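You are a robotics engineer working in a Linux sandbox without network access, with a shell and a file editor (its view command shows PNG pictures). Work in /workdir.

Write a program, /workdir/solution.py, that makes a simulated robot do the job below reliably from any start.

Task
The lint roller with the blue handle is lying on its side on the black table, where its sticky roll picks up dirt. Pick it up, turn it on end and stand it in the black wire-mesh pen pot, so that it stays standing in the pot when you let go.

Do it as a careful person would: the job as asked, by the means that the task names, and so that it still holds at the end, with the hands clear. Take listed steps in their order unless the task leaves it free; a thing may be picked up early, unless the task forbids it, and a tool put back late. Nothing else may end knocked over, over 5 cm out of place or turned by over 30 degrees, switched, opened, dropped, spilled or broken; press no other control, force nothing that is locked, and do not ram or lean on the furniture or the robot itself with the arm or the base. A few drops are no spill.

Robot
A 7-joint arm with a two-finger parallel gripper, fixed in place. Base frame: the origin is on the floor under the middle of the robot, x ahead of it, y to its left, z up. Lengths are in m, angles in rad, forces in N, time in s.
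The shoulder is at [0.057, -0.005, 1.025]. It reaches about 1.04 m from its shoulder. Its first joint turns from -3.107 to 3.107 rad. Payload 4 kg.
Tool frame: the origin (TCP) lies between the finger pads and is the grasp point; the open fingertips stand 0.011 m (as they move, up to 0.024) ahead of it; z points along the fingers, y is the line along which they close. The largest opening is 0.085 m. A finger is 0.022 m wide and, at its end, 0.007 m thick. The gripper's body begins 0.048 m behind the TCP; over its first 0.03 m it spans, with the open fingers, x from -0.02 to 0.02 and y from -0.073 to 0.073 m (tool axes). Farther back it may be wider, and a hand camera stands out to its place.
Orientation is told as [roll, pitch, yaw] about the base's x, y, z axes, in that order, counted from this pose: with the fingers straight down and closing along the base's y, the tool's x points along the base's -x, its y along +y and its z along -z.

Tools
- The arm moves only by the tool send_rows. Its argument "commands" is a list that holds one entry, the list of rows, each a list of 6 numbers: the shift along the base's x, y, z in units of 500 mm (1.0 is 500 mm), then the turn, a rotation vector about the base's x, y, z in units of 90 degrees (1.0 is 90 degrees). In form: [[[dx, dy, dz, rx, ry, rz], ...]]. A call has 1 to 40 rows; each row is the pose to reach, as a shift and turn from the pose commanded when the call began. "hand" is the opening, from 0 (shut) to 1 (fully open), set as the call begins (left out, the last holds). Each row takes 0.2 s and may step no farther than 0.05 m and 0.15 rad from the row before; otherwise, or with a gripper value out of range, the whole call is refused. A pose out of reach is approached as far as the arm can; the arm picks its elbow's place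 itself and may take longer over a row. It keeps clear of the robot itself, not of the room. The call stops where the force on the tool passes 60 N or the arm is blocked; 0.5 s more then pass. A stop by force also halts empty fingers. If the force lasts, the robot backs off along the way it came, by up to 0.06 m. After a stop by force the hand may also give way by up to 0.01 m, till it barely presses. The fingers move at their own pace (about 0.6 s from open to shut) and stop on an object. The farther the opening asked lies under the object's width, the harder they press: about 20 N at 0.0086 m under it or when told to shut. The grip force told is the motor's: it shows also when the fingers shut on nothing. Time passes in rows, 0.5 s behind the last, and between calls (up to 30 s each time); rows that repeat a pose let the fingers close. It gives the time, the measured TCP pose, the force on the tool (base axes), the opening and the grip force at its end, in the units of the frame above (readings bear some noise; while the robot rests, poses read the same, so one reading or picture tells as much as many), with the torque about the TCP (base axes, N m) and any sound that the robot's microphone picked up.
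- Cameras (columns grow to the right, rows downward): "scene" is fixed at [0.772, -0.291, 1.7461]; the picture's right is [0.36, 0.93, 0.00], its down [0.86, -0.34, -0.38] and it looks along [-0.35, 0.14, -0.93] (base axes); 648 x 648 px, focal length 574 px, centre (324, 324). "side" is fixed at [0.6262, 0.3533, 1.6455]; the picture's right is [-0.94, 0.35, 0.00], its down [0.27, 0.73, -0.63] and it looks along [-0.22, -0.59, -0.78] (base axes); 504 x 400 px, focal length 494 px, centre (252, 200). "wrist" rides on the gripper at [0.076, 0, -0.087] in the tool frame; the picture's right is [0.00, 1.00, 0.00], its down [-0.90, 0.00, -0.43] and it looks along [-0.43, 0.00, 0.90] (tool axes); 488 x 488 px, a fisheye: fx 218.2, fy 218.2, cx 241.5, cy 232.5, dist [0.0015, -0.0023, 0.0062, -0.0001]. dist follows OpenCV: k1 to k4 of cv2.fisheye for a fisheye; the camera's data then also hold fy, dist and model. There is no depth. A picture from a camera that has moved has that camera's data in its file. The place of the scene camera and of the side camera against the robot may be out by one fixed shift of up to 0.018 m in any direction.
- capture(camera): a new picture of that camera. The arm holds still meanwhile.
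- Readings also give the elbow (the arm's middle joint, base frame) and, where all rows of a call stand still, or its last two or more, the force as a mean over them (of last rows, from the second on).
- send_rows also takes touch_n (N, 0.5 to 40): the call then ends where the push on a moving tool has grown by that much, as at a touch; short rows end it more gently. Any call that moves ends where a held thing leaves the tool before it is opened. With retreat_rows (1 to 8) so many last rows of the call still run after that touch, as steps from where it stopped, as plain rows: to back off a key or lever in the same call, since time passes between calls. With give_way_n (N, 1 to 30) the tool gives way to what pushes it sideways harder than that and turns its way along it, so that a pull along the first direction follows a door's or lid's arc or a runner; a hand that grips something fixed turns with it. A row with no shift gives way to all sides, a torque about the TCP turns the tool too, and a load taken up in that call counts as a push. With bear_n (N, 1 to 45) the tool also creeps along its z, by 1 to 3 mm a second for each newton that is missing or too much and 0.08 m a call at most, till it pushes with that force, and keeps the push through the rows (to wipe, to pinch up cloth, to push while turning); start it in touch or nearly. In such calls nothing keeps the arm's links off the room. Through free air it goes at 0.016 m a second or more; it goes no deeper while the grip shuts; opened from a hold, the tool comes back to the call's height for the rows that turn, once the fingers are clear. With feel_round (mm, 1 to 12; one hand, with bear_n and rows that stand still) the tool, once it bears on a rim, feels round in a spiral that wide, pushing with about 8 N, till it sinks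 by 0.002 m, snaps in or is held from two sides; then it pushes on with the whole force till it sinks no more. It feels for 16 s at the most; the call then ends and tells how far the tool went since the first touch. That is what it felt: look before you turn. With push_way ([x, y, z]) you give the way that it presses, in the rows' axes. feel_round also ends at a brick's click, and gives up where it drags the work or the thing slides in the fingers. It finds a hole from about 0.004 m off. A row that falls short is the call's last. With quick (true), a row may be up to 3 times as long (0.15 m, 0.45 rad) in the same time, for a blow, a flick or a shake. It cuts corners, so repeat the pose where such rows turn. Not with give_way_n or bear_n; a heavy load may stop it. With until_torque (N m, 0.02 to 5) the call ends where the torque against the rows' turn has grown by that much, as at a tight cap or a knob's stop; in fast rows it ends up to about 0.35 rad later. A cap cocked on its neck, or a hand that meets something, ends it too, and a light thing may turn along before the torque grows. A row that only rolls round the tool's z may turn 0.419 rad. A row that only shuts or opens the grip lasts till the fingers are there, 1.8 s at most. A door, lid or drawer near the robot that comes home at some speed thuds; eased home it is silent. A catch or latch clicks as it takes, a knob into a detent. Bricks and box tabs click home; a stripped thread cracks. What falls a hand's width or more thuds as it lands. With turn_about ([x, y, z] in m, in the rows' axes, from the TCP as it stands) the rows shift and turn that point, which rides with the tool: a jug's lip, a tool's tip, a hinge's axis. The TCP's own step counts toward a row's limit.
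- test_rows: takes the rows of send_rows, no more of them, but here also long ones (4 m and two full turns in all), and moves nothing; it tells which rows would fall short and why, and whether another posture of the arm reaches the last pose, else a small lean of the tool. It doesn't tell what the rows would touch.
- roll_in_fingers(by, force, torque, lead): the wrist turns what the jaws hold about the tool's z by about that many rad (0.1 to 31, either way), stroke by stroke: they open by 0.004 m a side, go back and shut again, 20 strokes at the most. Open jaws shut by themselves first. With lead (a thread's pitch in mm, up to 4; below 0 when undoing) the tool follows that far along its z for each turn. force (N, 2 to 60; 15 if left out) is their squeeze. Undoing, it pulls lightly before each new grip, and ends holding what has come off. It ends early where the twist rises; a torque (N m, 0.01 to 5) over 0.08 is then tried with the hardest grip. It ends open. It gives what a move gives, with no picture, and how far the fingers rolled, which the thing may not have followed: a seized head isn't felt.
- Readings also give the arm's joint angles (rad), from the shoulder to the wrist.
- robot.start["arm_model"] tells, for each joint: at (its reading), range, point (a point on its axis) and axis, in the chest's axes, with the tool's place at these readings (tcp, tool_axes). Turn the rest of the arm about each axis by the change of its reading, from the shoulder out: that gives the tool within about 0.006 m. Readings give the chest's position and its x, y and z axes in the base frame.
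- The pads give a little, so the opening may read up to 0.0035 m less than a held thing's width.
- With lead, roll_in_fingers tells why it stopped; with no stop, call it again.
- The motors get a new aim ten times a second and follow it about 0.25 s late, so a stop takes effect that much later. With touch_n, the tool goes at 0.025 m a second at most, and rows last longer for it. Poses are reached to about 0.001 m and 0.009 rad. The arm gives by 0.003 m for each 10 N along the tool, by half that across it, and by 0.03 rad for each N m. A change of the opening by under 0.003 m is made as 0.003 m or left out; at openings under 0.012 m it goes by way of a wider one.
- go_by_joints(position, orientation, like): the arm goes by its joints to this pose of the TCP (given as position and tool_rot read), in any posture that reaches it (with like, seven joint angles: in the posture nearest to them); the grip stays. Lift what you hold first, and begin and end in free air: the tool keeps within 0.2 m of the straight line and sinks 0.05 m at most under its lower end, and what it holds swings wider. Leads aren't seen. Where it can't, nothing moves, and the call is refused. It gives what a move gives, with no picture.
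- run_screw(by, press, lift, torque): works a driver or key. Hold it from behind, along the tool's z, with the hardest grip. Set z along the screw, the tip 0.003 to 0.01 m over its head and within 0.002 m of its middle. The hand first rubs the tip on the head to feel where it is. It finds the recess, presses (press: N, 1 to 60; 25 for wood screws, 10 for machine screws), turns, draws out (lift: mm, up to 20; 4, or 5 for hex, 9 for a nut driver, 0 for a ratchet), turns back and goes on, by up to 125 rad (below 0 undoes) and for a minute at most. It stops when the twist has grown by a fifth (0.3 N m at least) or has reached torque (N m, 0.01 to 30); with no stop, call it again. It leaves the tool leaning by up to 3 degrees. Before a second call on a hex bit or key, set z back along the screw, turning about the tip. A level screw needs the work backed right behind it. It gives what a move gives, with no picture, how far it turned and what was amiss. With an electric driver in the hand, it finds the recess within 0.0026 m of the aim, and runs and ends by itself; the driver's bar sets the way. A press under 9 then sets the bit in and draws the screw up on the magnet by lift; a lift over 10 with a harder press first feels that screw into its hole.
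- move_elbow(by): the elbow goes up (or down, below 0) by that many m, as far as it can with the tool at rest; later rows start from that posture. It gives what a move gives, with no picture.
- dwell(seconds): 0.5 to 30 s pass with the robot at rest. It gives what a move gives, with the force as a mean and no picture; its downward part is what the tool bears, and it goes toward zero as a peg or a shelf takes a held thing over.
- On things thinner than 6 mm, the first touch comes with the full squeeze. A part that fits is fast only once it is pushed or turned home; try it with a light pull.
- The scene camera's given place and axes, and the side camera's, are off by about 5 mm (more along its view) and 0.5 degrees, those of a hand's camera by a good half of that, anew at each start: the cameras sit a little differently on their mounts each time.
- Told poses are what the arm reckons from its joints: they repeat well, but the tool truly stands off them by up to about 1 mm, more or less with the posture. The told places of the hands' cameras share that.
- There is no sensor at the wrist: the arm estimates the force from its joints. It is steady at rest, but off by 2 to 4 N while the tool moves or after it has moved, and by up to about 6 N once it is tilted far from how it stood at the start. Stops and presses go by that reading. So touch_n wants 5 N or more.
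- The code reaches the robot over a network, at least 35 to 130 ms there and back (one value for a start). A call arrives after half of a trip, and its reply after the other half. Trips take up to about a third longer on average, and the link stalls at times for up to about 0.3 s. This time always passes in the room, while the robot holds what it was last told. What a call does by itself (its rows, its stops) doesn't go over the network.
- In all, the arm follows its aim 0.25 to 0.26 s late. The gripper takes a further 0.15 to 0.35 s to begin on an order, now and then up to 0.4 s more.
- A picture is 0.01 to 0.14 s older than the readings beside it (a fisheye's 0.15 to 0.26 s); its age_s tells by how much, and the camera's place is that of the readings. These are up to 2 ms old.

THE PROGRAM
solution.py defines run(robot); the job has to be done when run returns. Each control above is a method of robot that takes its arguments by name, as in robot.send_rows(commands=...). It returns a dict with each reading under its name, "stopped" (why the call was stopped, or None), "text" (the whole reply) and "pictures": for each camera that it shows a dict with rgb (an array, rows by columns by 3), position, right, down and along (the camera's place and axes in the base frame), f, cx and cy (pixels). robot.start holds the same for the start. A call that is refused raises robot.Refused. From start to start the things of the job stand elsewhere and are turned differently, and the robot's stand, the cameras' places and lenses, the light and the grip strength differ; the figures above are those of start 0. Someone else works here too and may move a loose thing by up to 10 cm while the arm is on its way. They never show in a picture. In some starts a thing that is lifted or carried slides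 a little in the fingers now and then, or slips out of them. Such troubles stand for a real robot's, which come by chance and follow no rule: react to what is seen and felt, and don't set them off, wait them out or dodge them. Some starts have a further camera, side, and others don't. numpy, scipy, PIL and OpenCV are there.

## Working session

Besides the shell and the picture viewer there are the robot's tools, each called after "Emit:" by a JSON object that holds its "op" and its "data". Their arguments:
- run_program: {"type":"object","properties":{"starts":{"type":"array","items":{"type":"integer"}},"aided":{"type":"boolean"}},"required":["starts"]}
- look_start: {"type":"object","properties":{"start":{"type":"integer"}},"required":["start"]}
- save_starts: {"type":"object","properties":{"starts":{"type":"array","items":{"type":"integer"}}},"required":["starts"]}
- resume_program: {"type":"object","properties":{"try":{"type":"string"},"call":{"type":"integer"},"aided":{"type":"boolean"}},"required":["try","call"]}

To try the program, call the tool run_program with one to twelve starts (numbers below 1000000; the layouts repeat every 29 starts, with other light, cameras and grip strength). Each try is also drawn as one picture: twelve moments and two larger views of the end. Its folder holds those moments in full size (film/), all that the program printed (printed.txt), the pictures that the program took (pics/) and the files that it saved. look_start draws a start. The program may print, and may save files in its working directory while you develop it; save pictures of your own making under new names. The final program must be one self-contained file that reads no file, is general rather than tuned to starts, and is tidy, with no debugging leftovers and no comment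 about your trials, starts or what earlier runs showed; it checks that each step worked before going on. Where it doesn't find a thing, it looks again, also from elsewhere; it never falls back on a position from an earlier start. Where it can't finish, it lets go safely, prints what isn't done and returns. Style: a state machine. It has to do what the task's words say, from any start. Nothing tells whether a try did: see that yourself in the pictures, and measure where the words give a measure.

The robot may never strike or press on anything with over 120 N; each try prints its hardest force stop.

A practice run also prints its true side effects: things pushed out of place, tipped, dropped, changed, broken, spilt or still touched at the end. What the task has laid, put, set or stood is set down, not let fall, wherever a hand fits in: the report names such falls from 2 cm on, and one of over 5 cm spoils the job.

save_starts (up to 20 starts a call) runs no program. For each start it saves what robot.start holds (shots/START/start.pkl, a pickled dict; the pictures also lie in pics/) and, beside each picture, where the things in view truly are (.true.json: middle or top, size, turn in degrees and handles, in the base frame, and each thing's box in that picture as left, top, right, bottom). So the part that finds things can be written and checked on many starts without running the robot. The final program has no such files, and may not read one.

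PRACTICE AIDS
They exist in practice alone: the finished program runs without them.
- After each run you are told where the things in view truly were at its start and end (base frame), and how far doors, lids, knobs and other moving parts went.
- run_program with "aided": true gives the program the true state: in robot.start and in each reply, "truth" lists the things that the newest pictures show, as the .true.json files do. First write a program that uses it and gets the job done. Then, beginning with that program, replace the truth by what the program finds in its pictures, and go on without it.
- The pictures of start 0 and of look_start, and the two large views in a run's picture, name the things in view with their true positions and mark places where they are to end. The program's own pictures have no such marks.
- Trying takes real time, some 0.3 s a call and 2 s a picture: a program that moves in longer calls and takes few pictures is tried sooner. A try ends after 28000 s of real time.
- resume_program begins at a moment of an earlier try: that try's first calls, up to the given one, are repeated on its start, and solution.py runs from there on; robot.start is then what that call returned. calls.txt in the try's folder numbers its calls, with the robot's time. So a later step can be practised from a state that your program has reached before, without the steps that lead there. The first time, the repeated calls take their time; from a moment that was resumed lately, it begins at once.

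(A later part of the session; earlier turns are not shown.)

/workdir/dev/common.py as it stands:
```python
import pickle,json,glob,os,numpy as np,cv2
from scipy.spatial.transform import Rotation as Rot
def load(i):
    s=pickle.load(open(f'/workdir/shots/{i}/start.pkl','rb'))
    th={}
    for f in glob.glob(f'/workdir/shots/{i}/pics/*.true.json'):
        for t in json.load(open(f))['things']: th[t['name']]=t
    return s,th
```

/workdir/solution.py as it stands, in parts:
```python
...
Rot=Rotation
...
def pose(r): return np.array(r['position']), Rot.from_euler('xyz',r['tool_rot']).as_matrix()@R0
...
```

View /workdir/v/a.png

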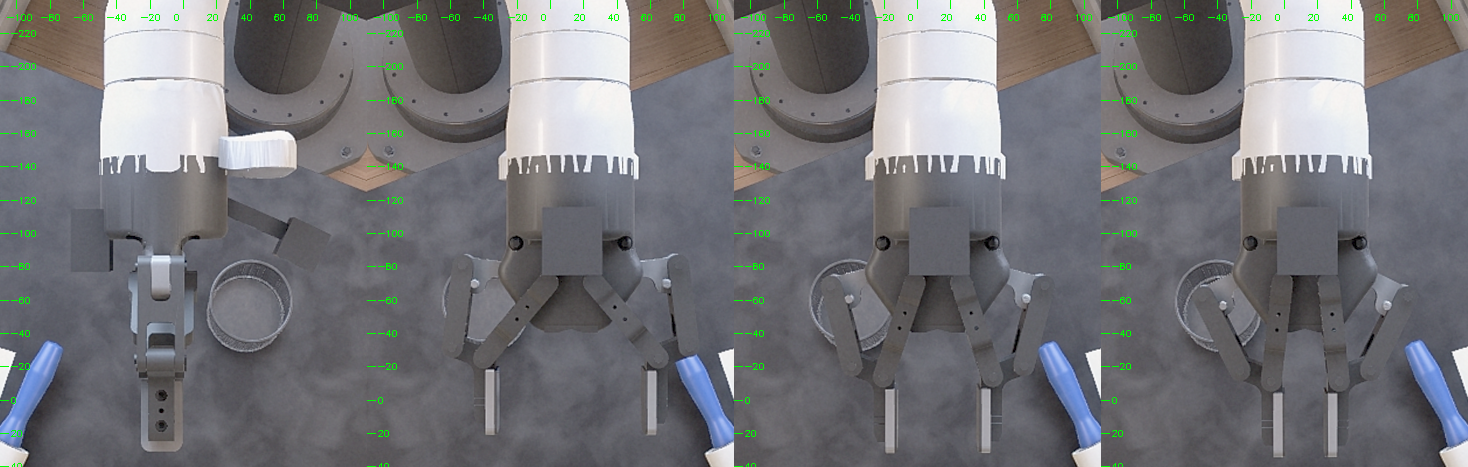

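```bash
cd /workdir; mkdir -p src; cat > src/10_head.py <<'E'
"""Stand the lint roller in the wire-mesh pen pot.

The roller is taken by the neck of its handle, turned on end and set down on the
end cap of its roll.  Where it lies so that the arm cannot take it that way, it
is first laid down again nearer and better turned.  The fixed cameras give rough
places; all that needs care is measured with the wrist camera.

Lengths are in m and angles in rad.  A tool frame is a 3 x 3 matrix whose columns
are the tool's axes.  A roller's axis points from the handle to the roll, and a
station is a distance along that axis from the roller's middle.
"""
import itertools
from collections import namedtuple

import cv2
import numpy as np
from scipy import ndimage
from scipy.signal import fftconvolve
from scipy.spatial.transform import Rotation

UP = np.array([0.0, 0.0, 1.0])
TABLE_Z = 0.76

HANDLE_STATIONS = (-0.108, -0.072, -0.022, 0.0)
HANDLE_RADII = (0.0102, 0.0135, 0.0100, 0.0145)
ROLL_START, ROLL_END, ROLL_RADIUS = 0.003, 0.105, 0.026
HALF_LENGTH = 0.108
LYING_Z = TABLE_Z + ROLL_RADIUS

POT_RADIUS = 0.040
POT_RIM_Z = TABLE_Z + 0.098
POT_FLOOR_Z = TABLE_Z + 0.004
POT_WIRE = 0.002

Pose = namedtuple("Pose", "position tool")
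Roller = namedtuple("Roller", "middle axis")


# ---------------------------------------------------------------- geometry

def length(vectors):
    return np.linalg.norm(vectors, axis=-1)


def unit(vectors):
    return vectors / np.maximum(length(vectors), 1e-9)[..., None]


def level(angles):
    """Horizontal unit vectors with these headings."""
    return np.stack([np.cos(angles), np.sin(angles), np.zeros_like(angles)], -1)


def heading(vectors):
    return np.arctan2(vectors[..., 1], vectors[..., 0])


def turn(vectors):
    """Rotation matrices of rotation vectors."""
    vectors = np.asarray(vectors, float)
    return Rotation.from_rotvec(vectors.reshape(-1, 3)).as_matrix().reshape(vectors.shape + (3,))


def inverted(frames):
    return np.swapaxes(frames, -1, -2)


def turn_between(first, second):
    """Rotation vectors that take the first frames to the second."""
    relative = second @ inverted(first)
    return Rotation.from_matrix(relative.reshape(-1, 3, 3)).as_rotvec().reshape(relative.shape[:-1])


def rotated(frames, vectors):
    return (frames @ np.asarray(vectors, float)[..., None])[..., 0]


def combinations(*ranges):
    """One array for each range; together they run through all combinations."""
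    return np.array(list(itertools.product(*ranges)), float).T


def plane_grid(centre, reach, step, height):
    """A square of points on a level plane; the first index runs along x."""
    offsets = np.arange(-round(reach / step), round(reach / step) + 1) * step
    x, y = np.meshgrid(centre[0] + offsets, centre[1] + offsets, indexing="ij")
    return np.stack([x, y, np.full_like(x, height)], -1)


def ramp(values, low, high):
    return np.clip((values - low) / (high - low), 0.0, 1.0)


def roller_radius(stations):
    return np.where(stations < ROLL_START, np.interp(stations, HANDLE_STATIONS, HANDLE_RADII), ROLL_RADIUS)


def gap_to_roller(points, roller):
    """Distance of points from the roller's surface, negative inside."""
    offsets = points - roller.middle
    along = (offsets * roller.axis).sum(-1)
    across = length(offsets - along[..., None] * roller.axis)
    gaps = []
    for start, end, radius in ((-HALF_LENGTH, ROLL_START, np.interp(along, HANDLE_STATIONS, HANDLE_RADII)),
                               (ROLL_START, HALF_LENGTH, ROLL_RADIUS)):
        past, beside = np.maximum(start - along, along - end), across - radius
        gaps.append(np.hypot(np.maximum(past, 0), np.maximum(beside, 0)) + np.minimum(np.maximum(past, beside), 0))
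    return np.minimum(*gaps)


def gap_to_pot(points, pot):
    """Distance of points from the cylinder that holds the pot."""
    beside = length(points[..., :2] - pot[:2]) - POT_RADIUS
    above = points[..., 2] - POT_RIM_Z
    return np.hypot(np.maximum(beside, 0), np.maximum(above, 0))


def in_tool(roller, pose):
    return Roller(pose.tool.T @ (roller.middle - pose.position), pose.tool.T @ roller.axis)


def in_base(held, pose):
    return Roller(pose.position + rotated(pose.tool, held.middle), rotated(pose.tool, held.axis))


E
cat > src/20_vision.py <<'E'
# ---------------------------------------------------------------- pictures

class View:
    """One picture with its camera.  A wrist picture also knows the hand that is in it."""

    def __init__(self, picture, hand=None, opening=0.0):
        self.picture = picture
        self.hand, self.opening = hand, opening
        self.position = np.array(picture["position"], float)
        self.axes = np.array([picture["right"], picture["down"], picture["along"]], float)
        self.fisheye = picture.get("model") == "fisheye"
        red, green, blue = np.moveaxis(np.asarray(picture["rgb"], np.float32), -1, 0)
        self.grey = (red + green + blue) / 3
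        self.light = (red + green) / 2
        self.blueness = blue - self.light
        self.blue = ramp(self.blueness / (blue + 25), 0.20, 0.36)
        self.white = ramp(np.minimum(np.minimum(red, green), blue), 75, 125)
        self.warm = ramp((red - blue) / (red + 25), 0.14, 0.28)

    def project(self, points):
        x, y, z = np.moveaxis((points - self.position) @ self.axes.T, -1, 0)
        if self.fisheye:
            off_axis = np.hypot(x, y) + 1e-12
            angle = np.arctan2(off_axis, z)
            scale = angle * np.polyval([*self.picture["dist"][::-1], 1.0], angle ** 2) / off_axis
        else:
            scale = 1 / np.maximum(z, 1e-6)
        f = self.picture["f"]
        return np.stack([self.picture["cx"] - 0.5 + f * scale * x,
                         self.picture["cy"] - 0.5 + self.picture.get("fy", f) * scale * y], -1)

    @staticmethod
    def sample(image, pixels):
        return ndimage.map_coordinates(image, [pixels[..., 1], pixels[..., 0]], order=1, mode="nearest")

    def sees(self, points):
        """Which points lie in the picture and are not behind the hand."""
        pixels = self.project(points)
        seen = ((pixels > 2) & (pixels < np.array(self.grey.shape[::-1]) - 3)).all(-1)
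        seen &= unit(points - self.position) @ self.axes[2] > np.cos(1.08)
        if self.hand is not None:
            eye = (self.position - self.hand.position) @ self.hand.tool
            rays = (points - self.position) @ self.hand.tool
            for face, tip in ((0.02, -0.008), (0.011, 0.027), (-0.011, 0.027), (-0.02, -0.008)):
                share = (face - eye[0]) / np.minimum(rays[..., 0], -1e-9)
                side, ahead = np.abs(eye[1] + share * rays[..., 1]), eye[2] + share * rays[..., 2]
                finger = (side > self.opening / 2 - 0.002) & (side < self.opening / 2 + 0.018 - 0.7 * np.minimum(ahead, 0))
                seen &= ~((share < 1) & ((ahead < -0.045) | finger & (ahead < tip)))
        return seen

    def behind(self, points, roller):
        """Which points the roller hides."""
        rays = unit(points - self.position)
        hidden = np.zeros(points.shape[:-1], bool)
        for station in np.linspace(-HALF_LENGTH, HALF_LENGTH - 0.015, 18):
            ball = roller.middle + station * roller.axis - self.position
            hidden |= ball @ ball - (rays @ ball) ** 2 < (roller_radius(station) + 0.005) ** 2
        return hidden


# ---------------------------------------------------------------- finding the roller

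def roller_likeness(view, middles, axes):
    """For each pose, from -1 to 1: is there a blue handle with a white roll on it?"""
    sideways = unit(np.cross(axes, middles - view.position))

    def share(image, stations, spread, margin):
        station, side = combinations(stations, spread)
        offset = side * (roller_radius(station) + margin)
        points = middles[:, None] + station[:, None] * axes[:, None] + offset[:, None] * sideways[:, None]
        return ((2 * view.sample(image, view.project(points)) - 1) * view.sees(points)).mean(1)

    handle, roll = np.linspace(-0.1, -0.008, 9), np.linspace(0.022, 0.095, 5)
    return (0.30 * share(view.blue, handle, (-0.6, 0, 0.6), 0)
            - 0.15 * share(view.blue, handle, (-1, 1), 0.006)
            - 0.08 * share(view.blue, (-0.128, -0.121), (-0.5, 0.5), 0)
            + 0.30 * share(view.white, roll, (-0.75, 0, 0.75), 0)
            - 0.11 * share(view.white, roll, (-1, 1), 0.006)
            - 0.06 * share(view.white, (0.135, 0.145), (-0.5, 0.5), 0))


def likeliest(view, middles, axes):
    scores = roller_likeness(view, middles, axes)
    best = scores.argmax()
    return Roller(middles[best], axes[best]), scores[best]


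def roller_outline(view, roller):
    """Points of the roller's outline, with their tangents, outward directions and whether they are blue."""
    eye = view.position - roller.middle
    eye_station = eye @ roller.axis
    toward = eye - eye_station * roller.axis
    distance, toward = length(toward), unit(toward)
    sideways = np.cross(roller.axis, toward)
    parts = []

    def add(stations, radii, angles, tangent, outward, blue):
        radial = np.cos(angles)[:, None] * toward + np.sin(angles)[:, None] * sideways
        points = roller.middle + stations[:, None] * roller.axis + radii[:, None] * radial
        parts.append((points, tangent(radial), outward(radial), np.full(len(points), blue)))

    for blue, stations in ((True, np.linspace(-0.102, -0.004, 22)), (False, np.linspace(0.008, 0.1, 20))):
        radii = roller_radius(stations)
        for side in (-1, 1):
            add(stations, radii, side * np.arccos(np.minimum(radii / distance, 1)),
                lambda radial: np.broadcast_to(roller.axis, radial.shape), lambda radial: radial, blue)

    def add_arc(station, radius, facing, near, blue):
        angles = np.linspace(-1.0, 1.0, 11) + (0 if near else np.pi)
        add(np.full(11, station), np.full(11, radius), angles,
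            lambda radial: np.cross(roller.axis, radial),
            lambda radial: np.broadcast_to(facing * roller.axis, radial.shape), blue)

    add_arc(-HALF_LENGTH, HANDLE_RADII[0], -1, eye_station > -HALF_LENGTH, True)
    add_arc(ROLL_END, ROLL_RADIUS, 1, eye_station < ROLL_END, False)
    if eye_station < ROLL_START:
        add_arc(HANDLE_STATIONS[-1], HANDLE_RADII[-1], 1, True, True)
    else:
        add_arc(ROLL_START, ROLL_RADIUS, -1, True, False)
    return [np.concatenate(part) for part in zip(*parts)]


def outline_edges(view, roller, reach):
    """Match the outline to the picture's edges, up to `reach` pixels away.

    Gives the outline points, the edge pixels, the normals there and how clear each edge is (0 to 1).
    """
    points, tangents, outward, blue = roller_outline(view, roller)
    pixels = view.project(points)
    normals = unit(view.project(points + 1e-4 * tangents) - pixels)[:, ::-1] * (1, -1)
    normals *= np.sign((normals * (view.project(points + 1e-4 * outward) - pixels)).sum(1))[:, None]
    offsets = np.arange(-reach - 2, reach + 2.1, 0.25)
    lines = pixels[:, None] + offsets[:, None] * normals[:, None]
    profiles = np.where(blue[:, None], view.sample(view.blueness, lines), view.sample(view.light, lines))
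    falls = -ndimage.gaussian_filter1d(profiles, 3.0, axis=1, order=1, mode="nearest") * 4
    best = (falls * np.exp(-0.5 * (offsets / reach) ** 2)).argmax(1)
    near = np.abs(offsets - offsets[best, None]) < 1.6
    weights = np.maximum(falls, 0) ** 2 * near + 1e-9
    shifts = (weights * offsets).sum(1) / weights.sum(1)
    clear = ramp(falls[np.arange(len(best)), best], 3.0, 9.0) * view.sees(points)
    return points, pixels + shifts[:, None] * normals, normals, clear


def fit_roller(views, model, spreads, reaches=(8, 5, 3, 2, 2)):
    """Fit the roller's outline to the edges in some views.

    `model(values, view)` gives the roller as that view has it; the values start at zero and are
    expected within `spreads`.  Gives the values and the share of the visible outline that fits.
    """
    spreads = np.array(spreads, float)
    values, support = np.zeros(len(spreads)), 0.0
    for reach in reaches:
        matches = [outline_edges(view, model(values, view), reach) for view in views]
        clear = np.concatenate([match[3] for match in matches])
        anchors = [model(values, view) for view in views]

        def misses(trial):
            parts = []
            for view, anchor, (points, edges, normals, _) in zip(views, anchors, matches):
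                roller = model(trial, view)
                moved = roller.middle + (points - anchor.middle) @ turn(np.cross(anchor.axis, roller.axis)).T
                parts.append(((view.project(moved) - edges) * normals).sum(1))
            return np.concatenate(parts)

        for _ in range(4):
            miss = misses(values)
            slopes = np.stack([(misses(values + step) - miss) / 1e-3 for step in 1e-3 * np.diag(spreads)], 1)
            weights = clear / (1 + (miss / (0.3 * reach)) ** 2)
            normal = slopes.T @ (weights[:, None] * slopes) + np.eye(len(spreads))
            values = values - spreads * np.linalg.solve(normal, slopes.T @ (weights * miss) + values / spreads)
        visible = sum(view.sees(match[0]).sum() for view, match in zip(views, matches))
        support = (clear * (np.abs(misses(values)) < 1.3)).sum() / max(visible, 60)
    return values, support


def adjusted(roller, values):
    """The roller shifted by values[:3] and its axis bent by values[3:6]."""
    return Roller(roller.middle + values[:3], unit(roller.axis + values[3:6]))


def find_lying_roller(view, centre, reach):
    """The roller lying on the table within `reach` of `centre`, or None."""
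    grid = plane_grid(centre, reach, 0.003, LYING_Z)
    blue = (view.sample(view.blue, view.project(grid)) > 0.5) & view.sees(grid)
    thick = ndimage.binary_erosion(ndimage.binary_closing(blue), iterations=2)
    spots = grid[::2, ::2][thick[::2, ::2]]
    if not len(spots):
        return None
    spots = spots[::len(spots) // 400 + 1]
    index, angle = combinations(range(len(spots)), np.radians(np.arange(0, 360, 6)))
    rough, score = likeliest(view, spots[index.astype(int)] + 0.06 * level(angle), level(angle))
    if score < 0.4:
        return None
    values, support = fit_roller([view], lambda values, _: adjusted(rough, values),
                                 (0.01, 0.01, 0.0003, 0.1, 0.1, 0.003))
    return adjusted(rough, values * (1, 1, 0, 1, 1, 0)) if support > 0.45 else None


def mount_error(views, roller):
    """How far the wrist camera sits off its told place (tool axes), from views of the lying roller."""
    def model(values, view):
        return Roller(roller.middle + (*values[3:5], 0) - view.hand.tool @ values[:3],
                      level(heading(roller.axis) + values[5]))

    values, support = fit_roller(views, model, (0.004, 0.004, 0.004, 0.01, 0.01, 0.05), (10, 8, 5, 3, 2, 2))
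    return values[:3] if support > 0.55 and length(values[:3]) < 0.015 else None


def find_held_roller(view, expected):
    """The roller in the fingers, in tool axes, allowing for its having slid or pivoted; or None."""
    slide, sink, pivot = combinations(np.arange(-0.03, 0.031, 0.005), np.arange(-0.012, 0.013, 0.006),
                                      np.radians(np.arange(-30, 61, 3)))
    pitch = np.arctan2(expected.axis[2], expected.axis[0])
    axes = np.stack([np.cos(pitch + pivot), 0 * pivot, np.sin(pitch + pivot)], -1)
    station = -expected.middle @ expected.axis
    grip = (expected.middle + station * expected.axis) * (1, 0, 1)
    middles = grip + sink[:, None] * np.cross(axes, (0, 1, 0)) + (slide - station)[:, None] * axes
    rough, score = likeliest(view, *in_base(Roller(middles, axes), view.hand))
    if score < 0.25:
        return None
    rough = in_tool(rough, view.hand)
    values, support = fit_roller([view], lambda values, _: in_base(adjusted(rough, values), view.hand),
                                 (0.01, 0.002, 0.01, 0.15, 0.03, 0.15))
    return adjusted(rough, values) if support > 0.4 else None


def find_standing_roller(view, pot):
    """The roller standing in the pot, upright or leaning on its wall; or None."""
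    x, y, lean_x, lean_y = combinations(*[(-0.01, 0, 0.01)] * 2, *[np.arange(-0.24, 0.25, 0.04)] * 2)
    axes = unit(np.stack([lean_x, lean_y, -np.ones_like(x)], -1))
    feet = np.stack([pot[0] + x, pot[1] + y, np.full_like(x, POT_FLOOR_Z)], -1)
    rough, score = likeliest(view, feet - HALF_LENGTH * axes, axes)
    if score < 0.2:
        return None
    values, support = fit_roller([view], lambda values, _: adjusted(rough, values),
                                 (0.005, 0.005, 0.005, 0.05, 0.05, 0.001), (5, 3, 2, 2))
    return adjusted(rough, values) if support > 0.35 else None


# ---------------------------------------------------------------- finding the pot

def ring_evidence(view, centre, reach, step, height, roller):
    """For each place of a square grid: how plainly a wire ring of the pot's size lies round it at this height.

    Gives the summed evidence and the share of the ring that could be seen.
    """
    radius = POT_RADIUS - POT_WIRE
    half = int(np.ceil(radius / step)) + 2
    grid = plane_grid(centre, (round(reach / step) + half) * step, step, height)
    pixels = view.project(grid)
    pixel_size = length(np.append(centre[:2], height) - view.position) / view.picture["f"]
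    blur = max(0.0014, 0.8 * pixel_size) / step
    flat = np.log(view.sample(view.grey, pixels) + 10)
    xx, xy, yy = (blur ** 2 * ndimage.gaussian_filter(flat, blur, order=order) for order in ((2, 0), (1, 1), (0, 2)))
    seen = view.sees(grid)
    if roller is not None:
        seen &= ~view.behind(grid, roller)
    weight = seen / (np.sqrt(xx ** 2 + 2 * xy ** 2 + yy ** 2) + 0.015)
    dark = 1 - np.maximum(view.sample(view.white, pixels), view.sample(view.warm, pixels))
    x, y = np.mgrid[-half:half + 1, -half:half + 1]
    distance = np.maximum(np.hypot(x, y), 1e-9)
    ring = np.maximum(1 - np.abs(distance - radius / step), 0)
    ring /= ring.sum()
    evidence = sum(fftconvolve(-part * weight * dark, ring * factor / distance ** 2, "valid")
                   for part, factor in ((xx, x * x), (xy, 2 * x * y), (yy, y * y)))
    return evidence, fftconvolve(seen.astype(float), ring, "valid")


def find_pot(view, centre, reach, step, roller=None):
    """The pot's place within `reach` of `centre` and how sure that is; the roller may hide part of it."""
    rim, rim_seen = ring_evidence(view, centre, reach, step, POT_RIM_Z - POT_WIRE, roller)
    foot, foot_seen = ring_evidence(view, centre, reach, step, TABLE_Z + POT_WIRE, roller)
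    scores = (rim + 0.6 * foot) / np.maximum(rim_seen + 0.6 * foot_seen, 1.0)
    best = np.unravel_index(scores.argmax(), scores.shape)
    return plane_grid(centre, reach, step, TABLE_Z)[best], scores[best]


E
cat > dev/t_start.py <<'E'
from common import *
import sys,time
exec(open('../src/10_head.py').read()+open('../src/20_vision.py').read())
np.set_printoptions(precision=0,suppress=True,linewidth=200)
R0=np.diag([-1.,1,-1])
for i in range(int(sys.argv[1]),int(sys.argv[2])):
    s,th=load(i);out='%2d'%i
    hand=Pose(np.array(s['position']),Rot.from_euler('xyz',s['tool_rot']).as_matrix()@R0)
    t=time.time()
    for cam,p in s['pictures'].items():
        v=View(p,hand if cam=='wrist' else None,s['grip_width'])
        r=find_lying_roller(v,np.array([0.06,0,0]),1.1)
        tr=th['lint roller']
        if r is None: a='      none     '
        else: a='%4.0f %4.0f %5.1f'%(*(1000*(r.middle-tr['centre']))[:2],(np.degrees(heading(r.axis))-tr['yaw']+180)%360-180)
        P=np.array(th['pen pot']['centre'])
        q,sc=find_pot(v,np.array([0.06,0,0]),0.9,0.002)
        out+=' | %s R %s P %4.0f %4.0f %.2f'%(cam[:2],a,*(1000*(q-P))[:2],sc)
    print(out,'%.1fs'%(time.time()-t))
E
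cd dev; python3 t_start.py 0 20 > /tmp/a.txt & python3 t_start.py 20 40 > /tmp/b.txt; wait; cat /tmp/a.txt /tmp/b.txt
```

```text
 0 | sc R    6   -9  -0.1 P -410  124 0.27 | wr R    1   -0  -0.9 P    2   -2 0.51 | si R   13  -11  -0.2 P   12  -14 0.26 2.6s
 1 | sc R    5    1   0.6 P -389   95 0.38 | wr R   -1    7  -0.3 P   -3    3 0.42 | si R    8   11   0.1 P -1031  -19 0.40 2.5s
 2 | sc R   10   -7  -0.2 P  -72 -220 0.39 | wr R   -5    1  -0.2 P   -2    2 0.42 | si R   -4   -7  -0.3 P  190 -350 0.31 2.4s
 3 | sc R   10   -8   0.4 P -273  -69 0.21 | wr R       none      P    1   -1 0.65 | si R   11   -5  -0.1 P  -51 -385 0.23 2.3s
 4 | sc R    2   -8  -0.3 P   11 -573 0.37 | wr R       none      P    3    1 0.58 | si R   12   -9  -0.6 P -247 -169 0.25 2.4s
 5 | sc R   -3    9  -0.5 P  309  227 0.25 | wr R   -9    2  -0.7 P -433  203 0.25 | si R    3   13  -0.2 P  -29  -27 0.35 2.4s
 6 | sc R    6    4  -0.6 P  -72  174 0.39 | wr R   -3    1  -0.4 P -418  218 0.24 | si R   14    6  -0.3 P  -86  338 0.40 2.4s
 7 | sc R  -19    5   0.1 P  407  -28 0.24 | wr R       none      P    3    2 0.55 | si R  -11   19   0.3 P  -17   20 0.28 2.3s
 8 | sc R   12   -4   0.6 P  268  172 0.42 | wr R       none      P    6    2 0.52 | si R    4   -1   0.5 P    4    2 0.23 2.4s
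 9 | sc R   20   -8   0.1 P   71 -507 0.35 | wr R   11    6   0.4 P   11    5 0.44 | si R    8   -8   0.4 P -421  249 0.30 2.5s
10 | sc R   -6   -1   0.0 P    1  175 0.38 | wr R   -3    4  -0.0 P   -1    5 0.57 | si R    3   10  -0.4 P    3   11 0.34 2.5s
11 | sc R   -4    1   0.7 P  -30  263 0.37 | wr R    5    3   0.5 P    0    3 0.49 | si R   -4   14   0.7 P   -2    5 0.23 2.5s
12 | sc R    7  -14   0.5 P -341   74 0.33 | wr R       none      P   -1   62 0.24 | si R   -1  -12   0.6 P -439   72 0.28 2.3s
13 | sc R   16   12  -0.7 P -604   52 0.22 | wr R    5    0  -0.7 P    2   -2 0.47 | si R   -5   22  -1.0 P  -10   24 0.27 2.5s
14 | sc R    1    6   0.3 P   95  317 0.38 | wr R   -0   -2  -0.2 P   -1   -3 0.58 | si R    7    3   0.3 P  331 -347 0.22 2.4s
15 | sc R   -4    4  -0.3 P  417 -360 0.38 | wr R   -1   -1  -0.7 P    1   -2 0.52 | si R   13   16  -0.6 P    9   18 0.40 2.5s
16 | sc R    1   -5   0.6 P  -91  224 0.39 | wr R   -3   -2   0.5 P   -1   -2 0.38 | si R    9   -7  -0.1 P -157 -788 0.38 2.4s
17 | sc R   -1  -11   0.2 P  -10  212 0.39 | wr R   -1   -1   0.8 P   -2    0 0.56 | si R   -6   -6   0.6 P -500  308 0.25 2.4s
18 | sc R    1   16   0.1 P  156 -363 0.40 | wr R       none      P   -4    1 0.64 | si R    3   10  -0.5 P  -30  -65 0.21 2.3s
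19 | sc R   -8   18  -0.1 P -373  -81 0.22 | wr R   -3    1   0.5 P   -1    5 0.46 | si R  -11    5   0.1 P  -11    7 0.31 2.4s
20 | sc R    6   -3  -0.1 P -151  317 0.37 | wr R       none      P -437  227 0.29 | si R    5   -2  -0.0 P  189  -53 0.25 2.6s
21 | sc R    4  -12  -0.2 P  225 -642 0.40 | wr R   -5    2   0.4 P   -3    2 0.59 | si R   10    7   0.2 P  391 -202 0.20 2.4s
22 | sc R  -10    5  -0.1 P -557  182 0.42 | wr R    2   -3  -0.2 P    3   -2 0.60 | si R   -3   15   0.4 P    1    6 0.22 2.4s
23 | sc R  -23   -4  -0.5 P -156  200 0.35 | wr R    1    6  -1.4 P -528 -380 0.31 | si R   -9    3  -0.0 P -582 -130 0.25 2.3s
24 | sc R   -9    3   0.2 P  -18  262 0.36 | wr R    1    1   0.1 P    2    0 0.53 | si R  -15   14  -0.2 P -860  788 0.24 2.2s
25 | sc R   10   -6  -0.3 P  -42  233 0.41 | wr R    0    1  -0.5 P    2    3 0.57 | si R   14   -4  -0.1 P  334 -153 0.24 2.4s
26 | sc R   14   11   0.4 P  -98  311 0.39 | wr R   12    3   0.1 P    6   -1 0.53 | si R   -1    9   0.2 P   46   41 0.33 2.5s
27 | sc R   -1  -13   0.7 P  -53 -404 0.37 | wr R       none      P -421  280 0.22 | si R   15   -7   0.2 P -231  150 0.24 2.3s
28 | sc R   17   13  -0.5 P  244 -537 0.22 | wr R   -2    4   0.0 P    0    5 0.57 | si R    5    6  -0.4 P  336 -119 0.22 2.4s
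29 | sc R    3   16  -0.6 P  360 -498 0.19 | wr R   -2   -1  -1.1 P    2   -4 0.57 | si R    9   12  -0.5 P  122  198 0.25 2.4s
30 | sc R   -9   -3  -0.1 P -271  149 0.39 | wr R   -6    1   0.5 P   -3    1 0.51 | si R  -14    1   0.8 P -687 -143 0.34 2.5s
31 | sc R   -5   -8  -1.0 P -572   46 0.27 | wr R       none      P    4    2 0.40 | si R  -12   -4  -0.1 P   42  -86 0.29 2.3s
32 | sc R   -2   -9   0.3 P  335 -423 0.24 | wr R       none      P  335 -911 0.25 | si R   -3   -8   0.1 P   -9   -9 0.31 2.4s
33 | sc R   -5  -16  -0.4 P -619  255 0.40 | wr R    2    1  -1.2 P    1   -3 0.55 | si R    2  -13   0.1 P -127  175 0.40 2.4s
34 | sc R    7  -19  -0.7 P  117  -69 0.37 | wr R   -2   -4  -0.8 P   -1   -1 0.54 | si R    2   -2  -0.4 P -181 -201 0.20 2.3s
35 | sc R   -7    5  -0.2 P   92   10 0.38 | wr R    2    4  -0.6 P    0   -2 0.54 | si R  -12    2  -0.4 P -452  336 0.26 2.4s
36 | sc R    7    0   0.3 P   11  234 0.37 | wr R    2    1   0.2 P   -1   -2 0.50 | si R   12    8  -0.1 P   69  336 0.24 2.4s
37 | sc R   -1   -5  -0.3 P  258  168 0.40 | wr R    1   -5  -0.1 P   -0   -6 0.53 | si R   11   -2   0.1 P  -14  250 0.39 2.4s
38 | sc R   20   14   0.5 P   27   -5 0.38 | wr R    1   -6  -0.2 P   -1   -5 0.52 | si R   15    8   0.5 P  179   81 0.22 2.3s
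39 | sc R    1   -5  -0.1 P  295  -25 0.39 | wr R       none      P    1   -5 0.31 | si R   12    2  -0.1 P   47  339 0.36 2.2s
```

```bash
cd /workdir; python3 - <<'E'
s=open('src/20_vision.py').read()
old=s[s.index("    flat = np.log(view.sample(view.grey"):s.index("    seen = view.sees(grid)\n    if roller")]
new='''    flat = blur ** 2 * ndimage.gaussian_filter(np.log(view.sample(view.grey, pixels) + 10), blur)
    xx, yy = (ndimage.correlate1d(flat, (1, -2, 1), axis) for axis in (0, 1))
    xy = np.gradient(np.gradient(flat, axis=0), axis=1)
'''
s=s.replace(old,new)
open('src/20_vision.py','w').write(s)
E
cat > dev/t_pot.py <<'E'
from common import *
import sys,time
src=open('../src/10_head.py').read()+open('../src/20_vision.py').read()
for a in sys.argv[2:]:
    o,n=a.split('=>'); assert o in src,o; src=src.replace(o,n)
exec(src)
step=float(sys.argv[1])
R0=np.diag([-1.,1,-1])
res={}
for i in range(40):
    s,th=load(i)
    hand=Pose(np.array(s['position']),Rot.from_euler('xyz',s['tool_rot']).as_matrix()@R0)
    for cam,p in s['pictures'].items():
        v=View(p,hand if cam=='wrist' else None,s['grip_width'])
        P=np.array(th['pen pot']['centre']);c=0.5*(P+th['lint roller']['centre'])
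        rim,rs=ring_evidence(v,c,0.55,step,POT_RIM_Z-POT_WIRE,None);ft,fs=ring_evidence(v,c,0.55,step,TABLE_Z+POT_WIRE,None)
        sc=(rim+0.6*ft)/np.maximum(rs+0.6*fs,1.0);g=plane_grid(c,0.55,step,0);d=length((g-P)[...,:2])
        k=np.unravel_index(np.where(d<0.035,sc,-1).argmax(),sc.shape)
        far=length(g-g[k])>0.012
        res.setdefault(cam,[]).append((sc[k],sc[far].max(),i))
for cam,r in res.items():
    r=np.array(r);o=np.argsort(r[:,0]-r[:,1])
    print(cam,'median true %.2f false %.2f maxfalse %.2f'%(*np.median(r[:,:2],0),r[:,1].max()),' worst:',' '.join('%d:%.2f/%.2f'%(x[2],x[0],x[1]) for x in r[o[:9]]))
E
cd dev; python3 t_pot.py 0.002 & python3 t_pot.py 0.0015 > /tmp/b.txt; wait; cat /tmp/b.txt
```

```text
scene median true 0.14 false 0.17 maxfalse 0.28  worst: 8:0.09/0.28 24:0.12/0.23 30:0.05/0.15 28:0.08/0.17 33:0.09/0.18 19:0.09/0.18 26:0.07/0.15 6:0.09/0.17 29:0.08/0.15
wrist median true 0.50 false 0.26 maxfalse 0.35  worst: 20:0.06/0.33 23:0.12/0.33 5:0.08/0.26 6:0.11/0.26 27:0.12/0.24 12:0.14/0.26 32:0.18/0.23 39:0.29/0.23 2:0.42/0.28
side median true 0.18 false 0.20 maxfalse 0.40  worst: 3:0.10/0.23 26:0.22/0.33 21:0.06/0.16 9:0.16/0.26 20:0.11/0.20 36:0.11/0.18 12:0.15/0.22 30:0.15/0.23 39:0.10/0.16
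scene median true 0.14 false 0.17 maxfalse 0.28  worst: 8:0.12/0.28 24:0.12/0.26 3:0.09/0.19 39:0.08/0.18 30:0.06/0.15 29:0.08/0.17 19:0.10/0.19 9:0.21/0.28 31:0.09/0.16
wrist median true 0.54 false 0.27 maxfalse 0.35  worst: 20:0.06/0.32 23:0.12/0.33 5:0.09/0.27 6:0.11/0.26 27:0.12/0.25 12:0.15/0.28 32:0.24/0.24 39:0.33/0.24 16:0.37/0.25
side median true 0.21 false 0.21 maxfalse 0.45  worst: 21:0.06/0.19 3:0.10/0.23 20:0.10/0.22 4:0.14/0.22 9:0.19/0.27 12:0.15/0.23 34:0.11/0.19 36:0.11/0.18 14:0.12/0.20
```

```bash
cd /workdir/dev; cat > t_ring.py <<'E'
from common import *
exec(open('../src/10_head.py').read()+open('../src/20_vision.py').read())
R0=np.diag([-1.,1,-1])
ims=[];ims2=[]
for i in [0,8,19,24,26,30,33,28]:
    s,th=load(i);v=View(s['pictures']['scene']);P=np.array(th['pen pot']['centre'])
    r=find_lying_roller(v,P,0.7);P=P+r.middle-th['lint roller']['centre']
    for z,L in ((0.856,ims),(0.762,ims2)):
        g=plane_grid(P,0.055,0.0005,z);im=v.sample(v.grey,v.project(g));im=np.clip(im*2,0,255).astype('u1');im=cv2.cvtColor(im,cv2.COLOR_GRAY2BGR)
        L.append(im)
cv2.imwrite('../v/a.png',np.vstack([np.hstack(ims),np.hstack(ims2)]))
E
python3 t_ring.py
```

```text
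(no output)
```

View /workdir/v/a.png

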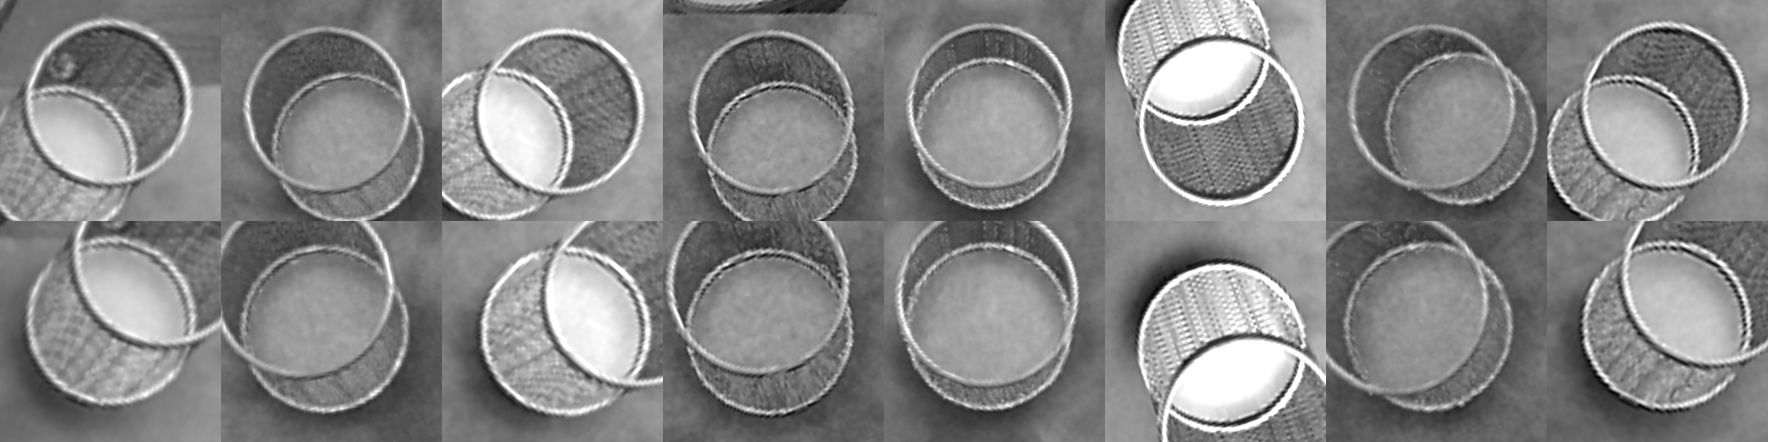

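```bash
cd /workdir; python3 - <<'E'
s=open('src/20_vision.py').read()
s=s.replace("    radius = POT_RADIUS - POT_WIRE\n    half = int(np.ceil(radius / step)) + 2","    half = int(np.ceil(POT_RADIUS / step)) + 2")
s=s.replace("distance - radius / step","distance - POT_RADIUS / step")
s=s.replace("np.maximum(view.sample(view.white, pixels), view.sample(view.warm, pixels))","np.maximum(ramp(view.sample(view.grey, pixels), 140, 190), view.sample(view.warm, pixels))")
open('src/20_vision.py','w').write(s)
s=open('src/10_head.py').read()
s=s.replace("- POT_RADIUS\n","- POT_RADIUS - POT_WIRE\n")
open('src/10_head.py','w').write(s)
E
cd dev; (python3 t_pot.py 0.0015; python3 t_pot.py 0.0015 "POT_RADIUS = 0.040=>POT_RADIUS = 0.0393") > /tmp/a.txt & (python3 t_pot.py 0.002; python3 t_pot.py 0.0015 "+ 0.015)=>+ 0.03)") > /tmp/b.txt; wait; cat /tmp/a.txt /tmp/b.txt
```

```text
scene median true 0.69 false 0.20 maxfalse 0.33  worst: 21:0.46/0.23 37:0.52/0.29 29:0.65/0.32 10:0.59/0.24 19:0.58/0.24 30:0.54/0.19 18:0.60/0.23 4:0.57/0.19 28:0.71/0.33
wrist median true 0.55 false 0.27 maxfalse 0.33  worst: 20:0.06/0.33 5:0.08/0.28 23:0.12/0.32 6:0.10/0.25 12:0.14/0.29 27:0.12/0.26 9:0.41/0.32 19:0.41/0.31 37:0.46/0.33
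side median true 0.48 false 0.24 maxfalse 0.33  worst: 14:0.20/0.22 23:0.35/0.33 24:0.31/0.26 38:0.29/0.23 27:0.40/0.29 12:0.44/0.32 29:0.36/0.23 35:0.35/0.22 22:0.43/0.28
scene median true 0.65 false 0.21 maxfalse 0.31  worst: 21:0.33/0.24 38:0.33/0.21 28:0.55/0.30 29:0.56/0.30 30:0.47/0.20 37:0.57/0.27 2:0.51/0.17 19:0.59/0.23 8:0.65/0.28
wrist median true 0.59 false 0.27 maxfalse 0.34  worst: 20:0.06/0.33 5:0.08/0.28 23:0.12/0.32 12:0.14/0.30 6:0.10/0.26 27:0.12/0.24 19:0.43/0.32 37:0.47/0.34 9:0.45/0.32
side median true 0.47 false 0.23 maxfalse 0.35  worst: 14:0.24/0.22 23:0.39/0.35 38:0.28/0.23 29:0.27/0.22 12:0.40/0.32 24:0.40/0.27 28:0.36/0.23 9:0.41/0.27 22:0.44/0.30
scene median true 0.63 false 0.20 maxfalse 0.33  worst: 37:0.41/0.28 21:0.38/0.21 10:0.45/0.24 4:0.46/0.19 19:0.51/0.22 29:0.59/0.30 9:0.53/0.22 7:0.50/0.19 27:0.49/0.18
wrist median true 0.53 false 0.27 maxfalse 0.33  worst: 20:0.06/0.32 5:0.08/0.27 23:0.12/0.30 12:0.13/0.29 27:0.11/0.26 6:0.09/0.24 9:0.41/0.31 19:0.41/0.31 37:0.42/0.32
side median true 0.44 false 0.23 maxfalse 0.33  worst: 14:0.18/0.20 23:0.31/0.33 24:0.30/0.25 29:0.29/0.23 38:0.29/0.22 27:0.38/0.28 35:0.31/0.20 37:0.39/0.27 22:0.38/0.25
scene median true 0.62 false 0.17 maxfalse 0.29  worst: 21:0.41/0.20 37:0.48/0.23 29:0.60/0.29 10:0.53/0.22 19:0.54/0.21 18:0.54/0.20 30:0.50/0.14 4:0.52/0.16 28:0.66/0.29
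wrist median true 0.46 false 0.22 maxfalse 0.29  worst: 20:0.04/0.29 23:0.10/0.26 27:0.08/0.22 5:0.07/0.20 12:0.12/0.25 6:0.07/0.20 9:0.34/0.26 37:0.38/0.27 19:0.34/0.22
side median true 0.43 false 0.20 maxfalse 0.31  worst: 14:0.18/0.19 23:0.32/0.31 24:0.28/0.23 38:0.26/0.19 29:0.33/0.21 27:0.37/0.25 22:0.37/0.24 12:0.41/0.28 35:0.32/0.18
```

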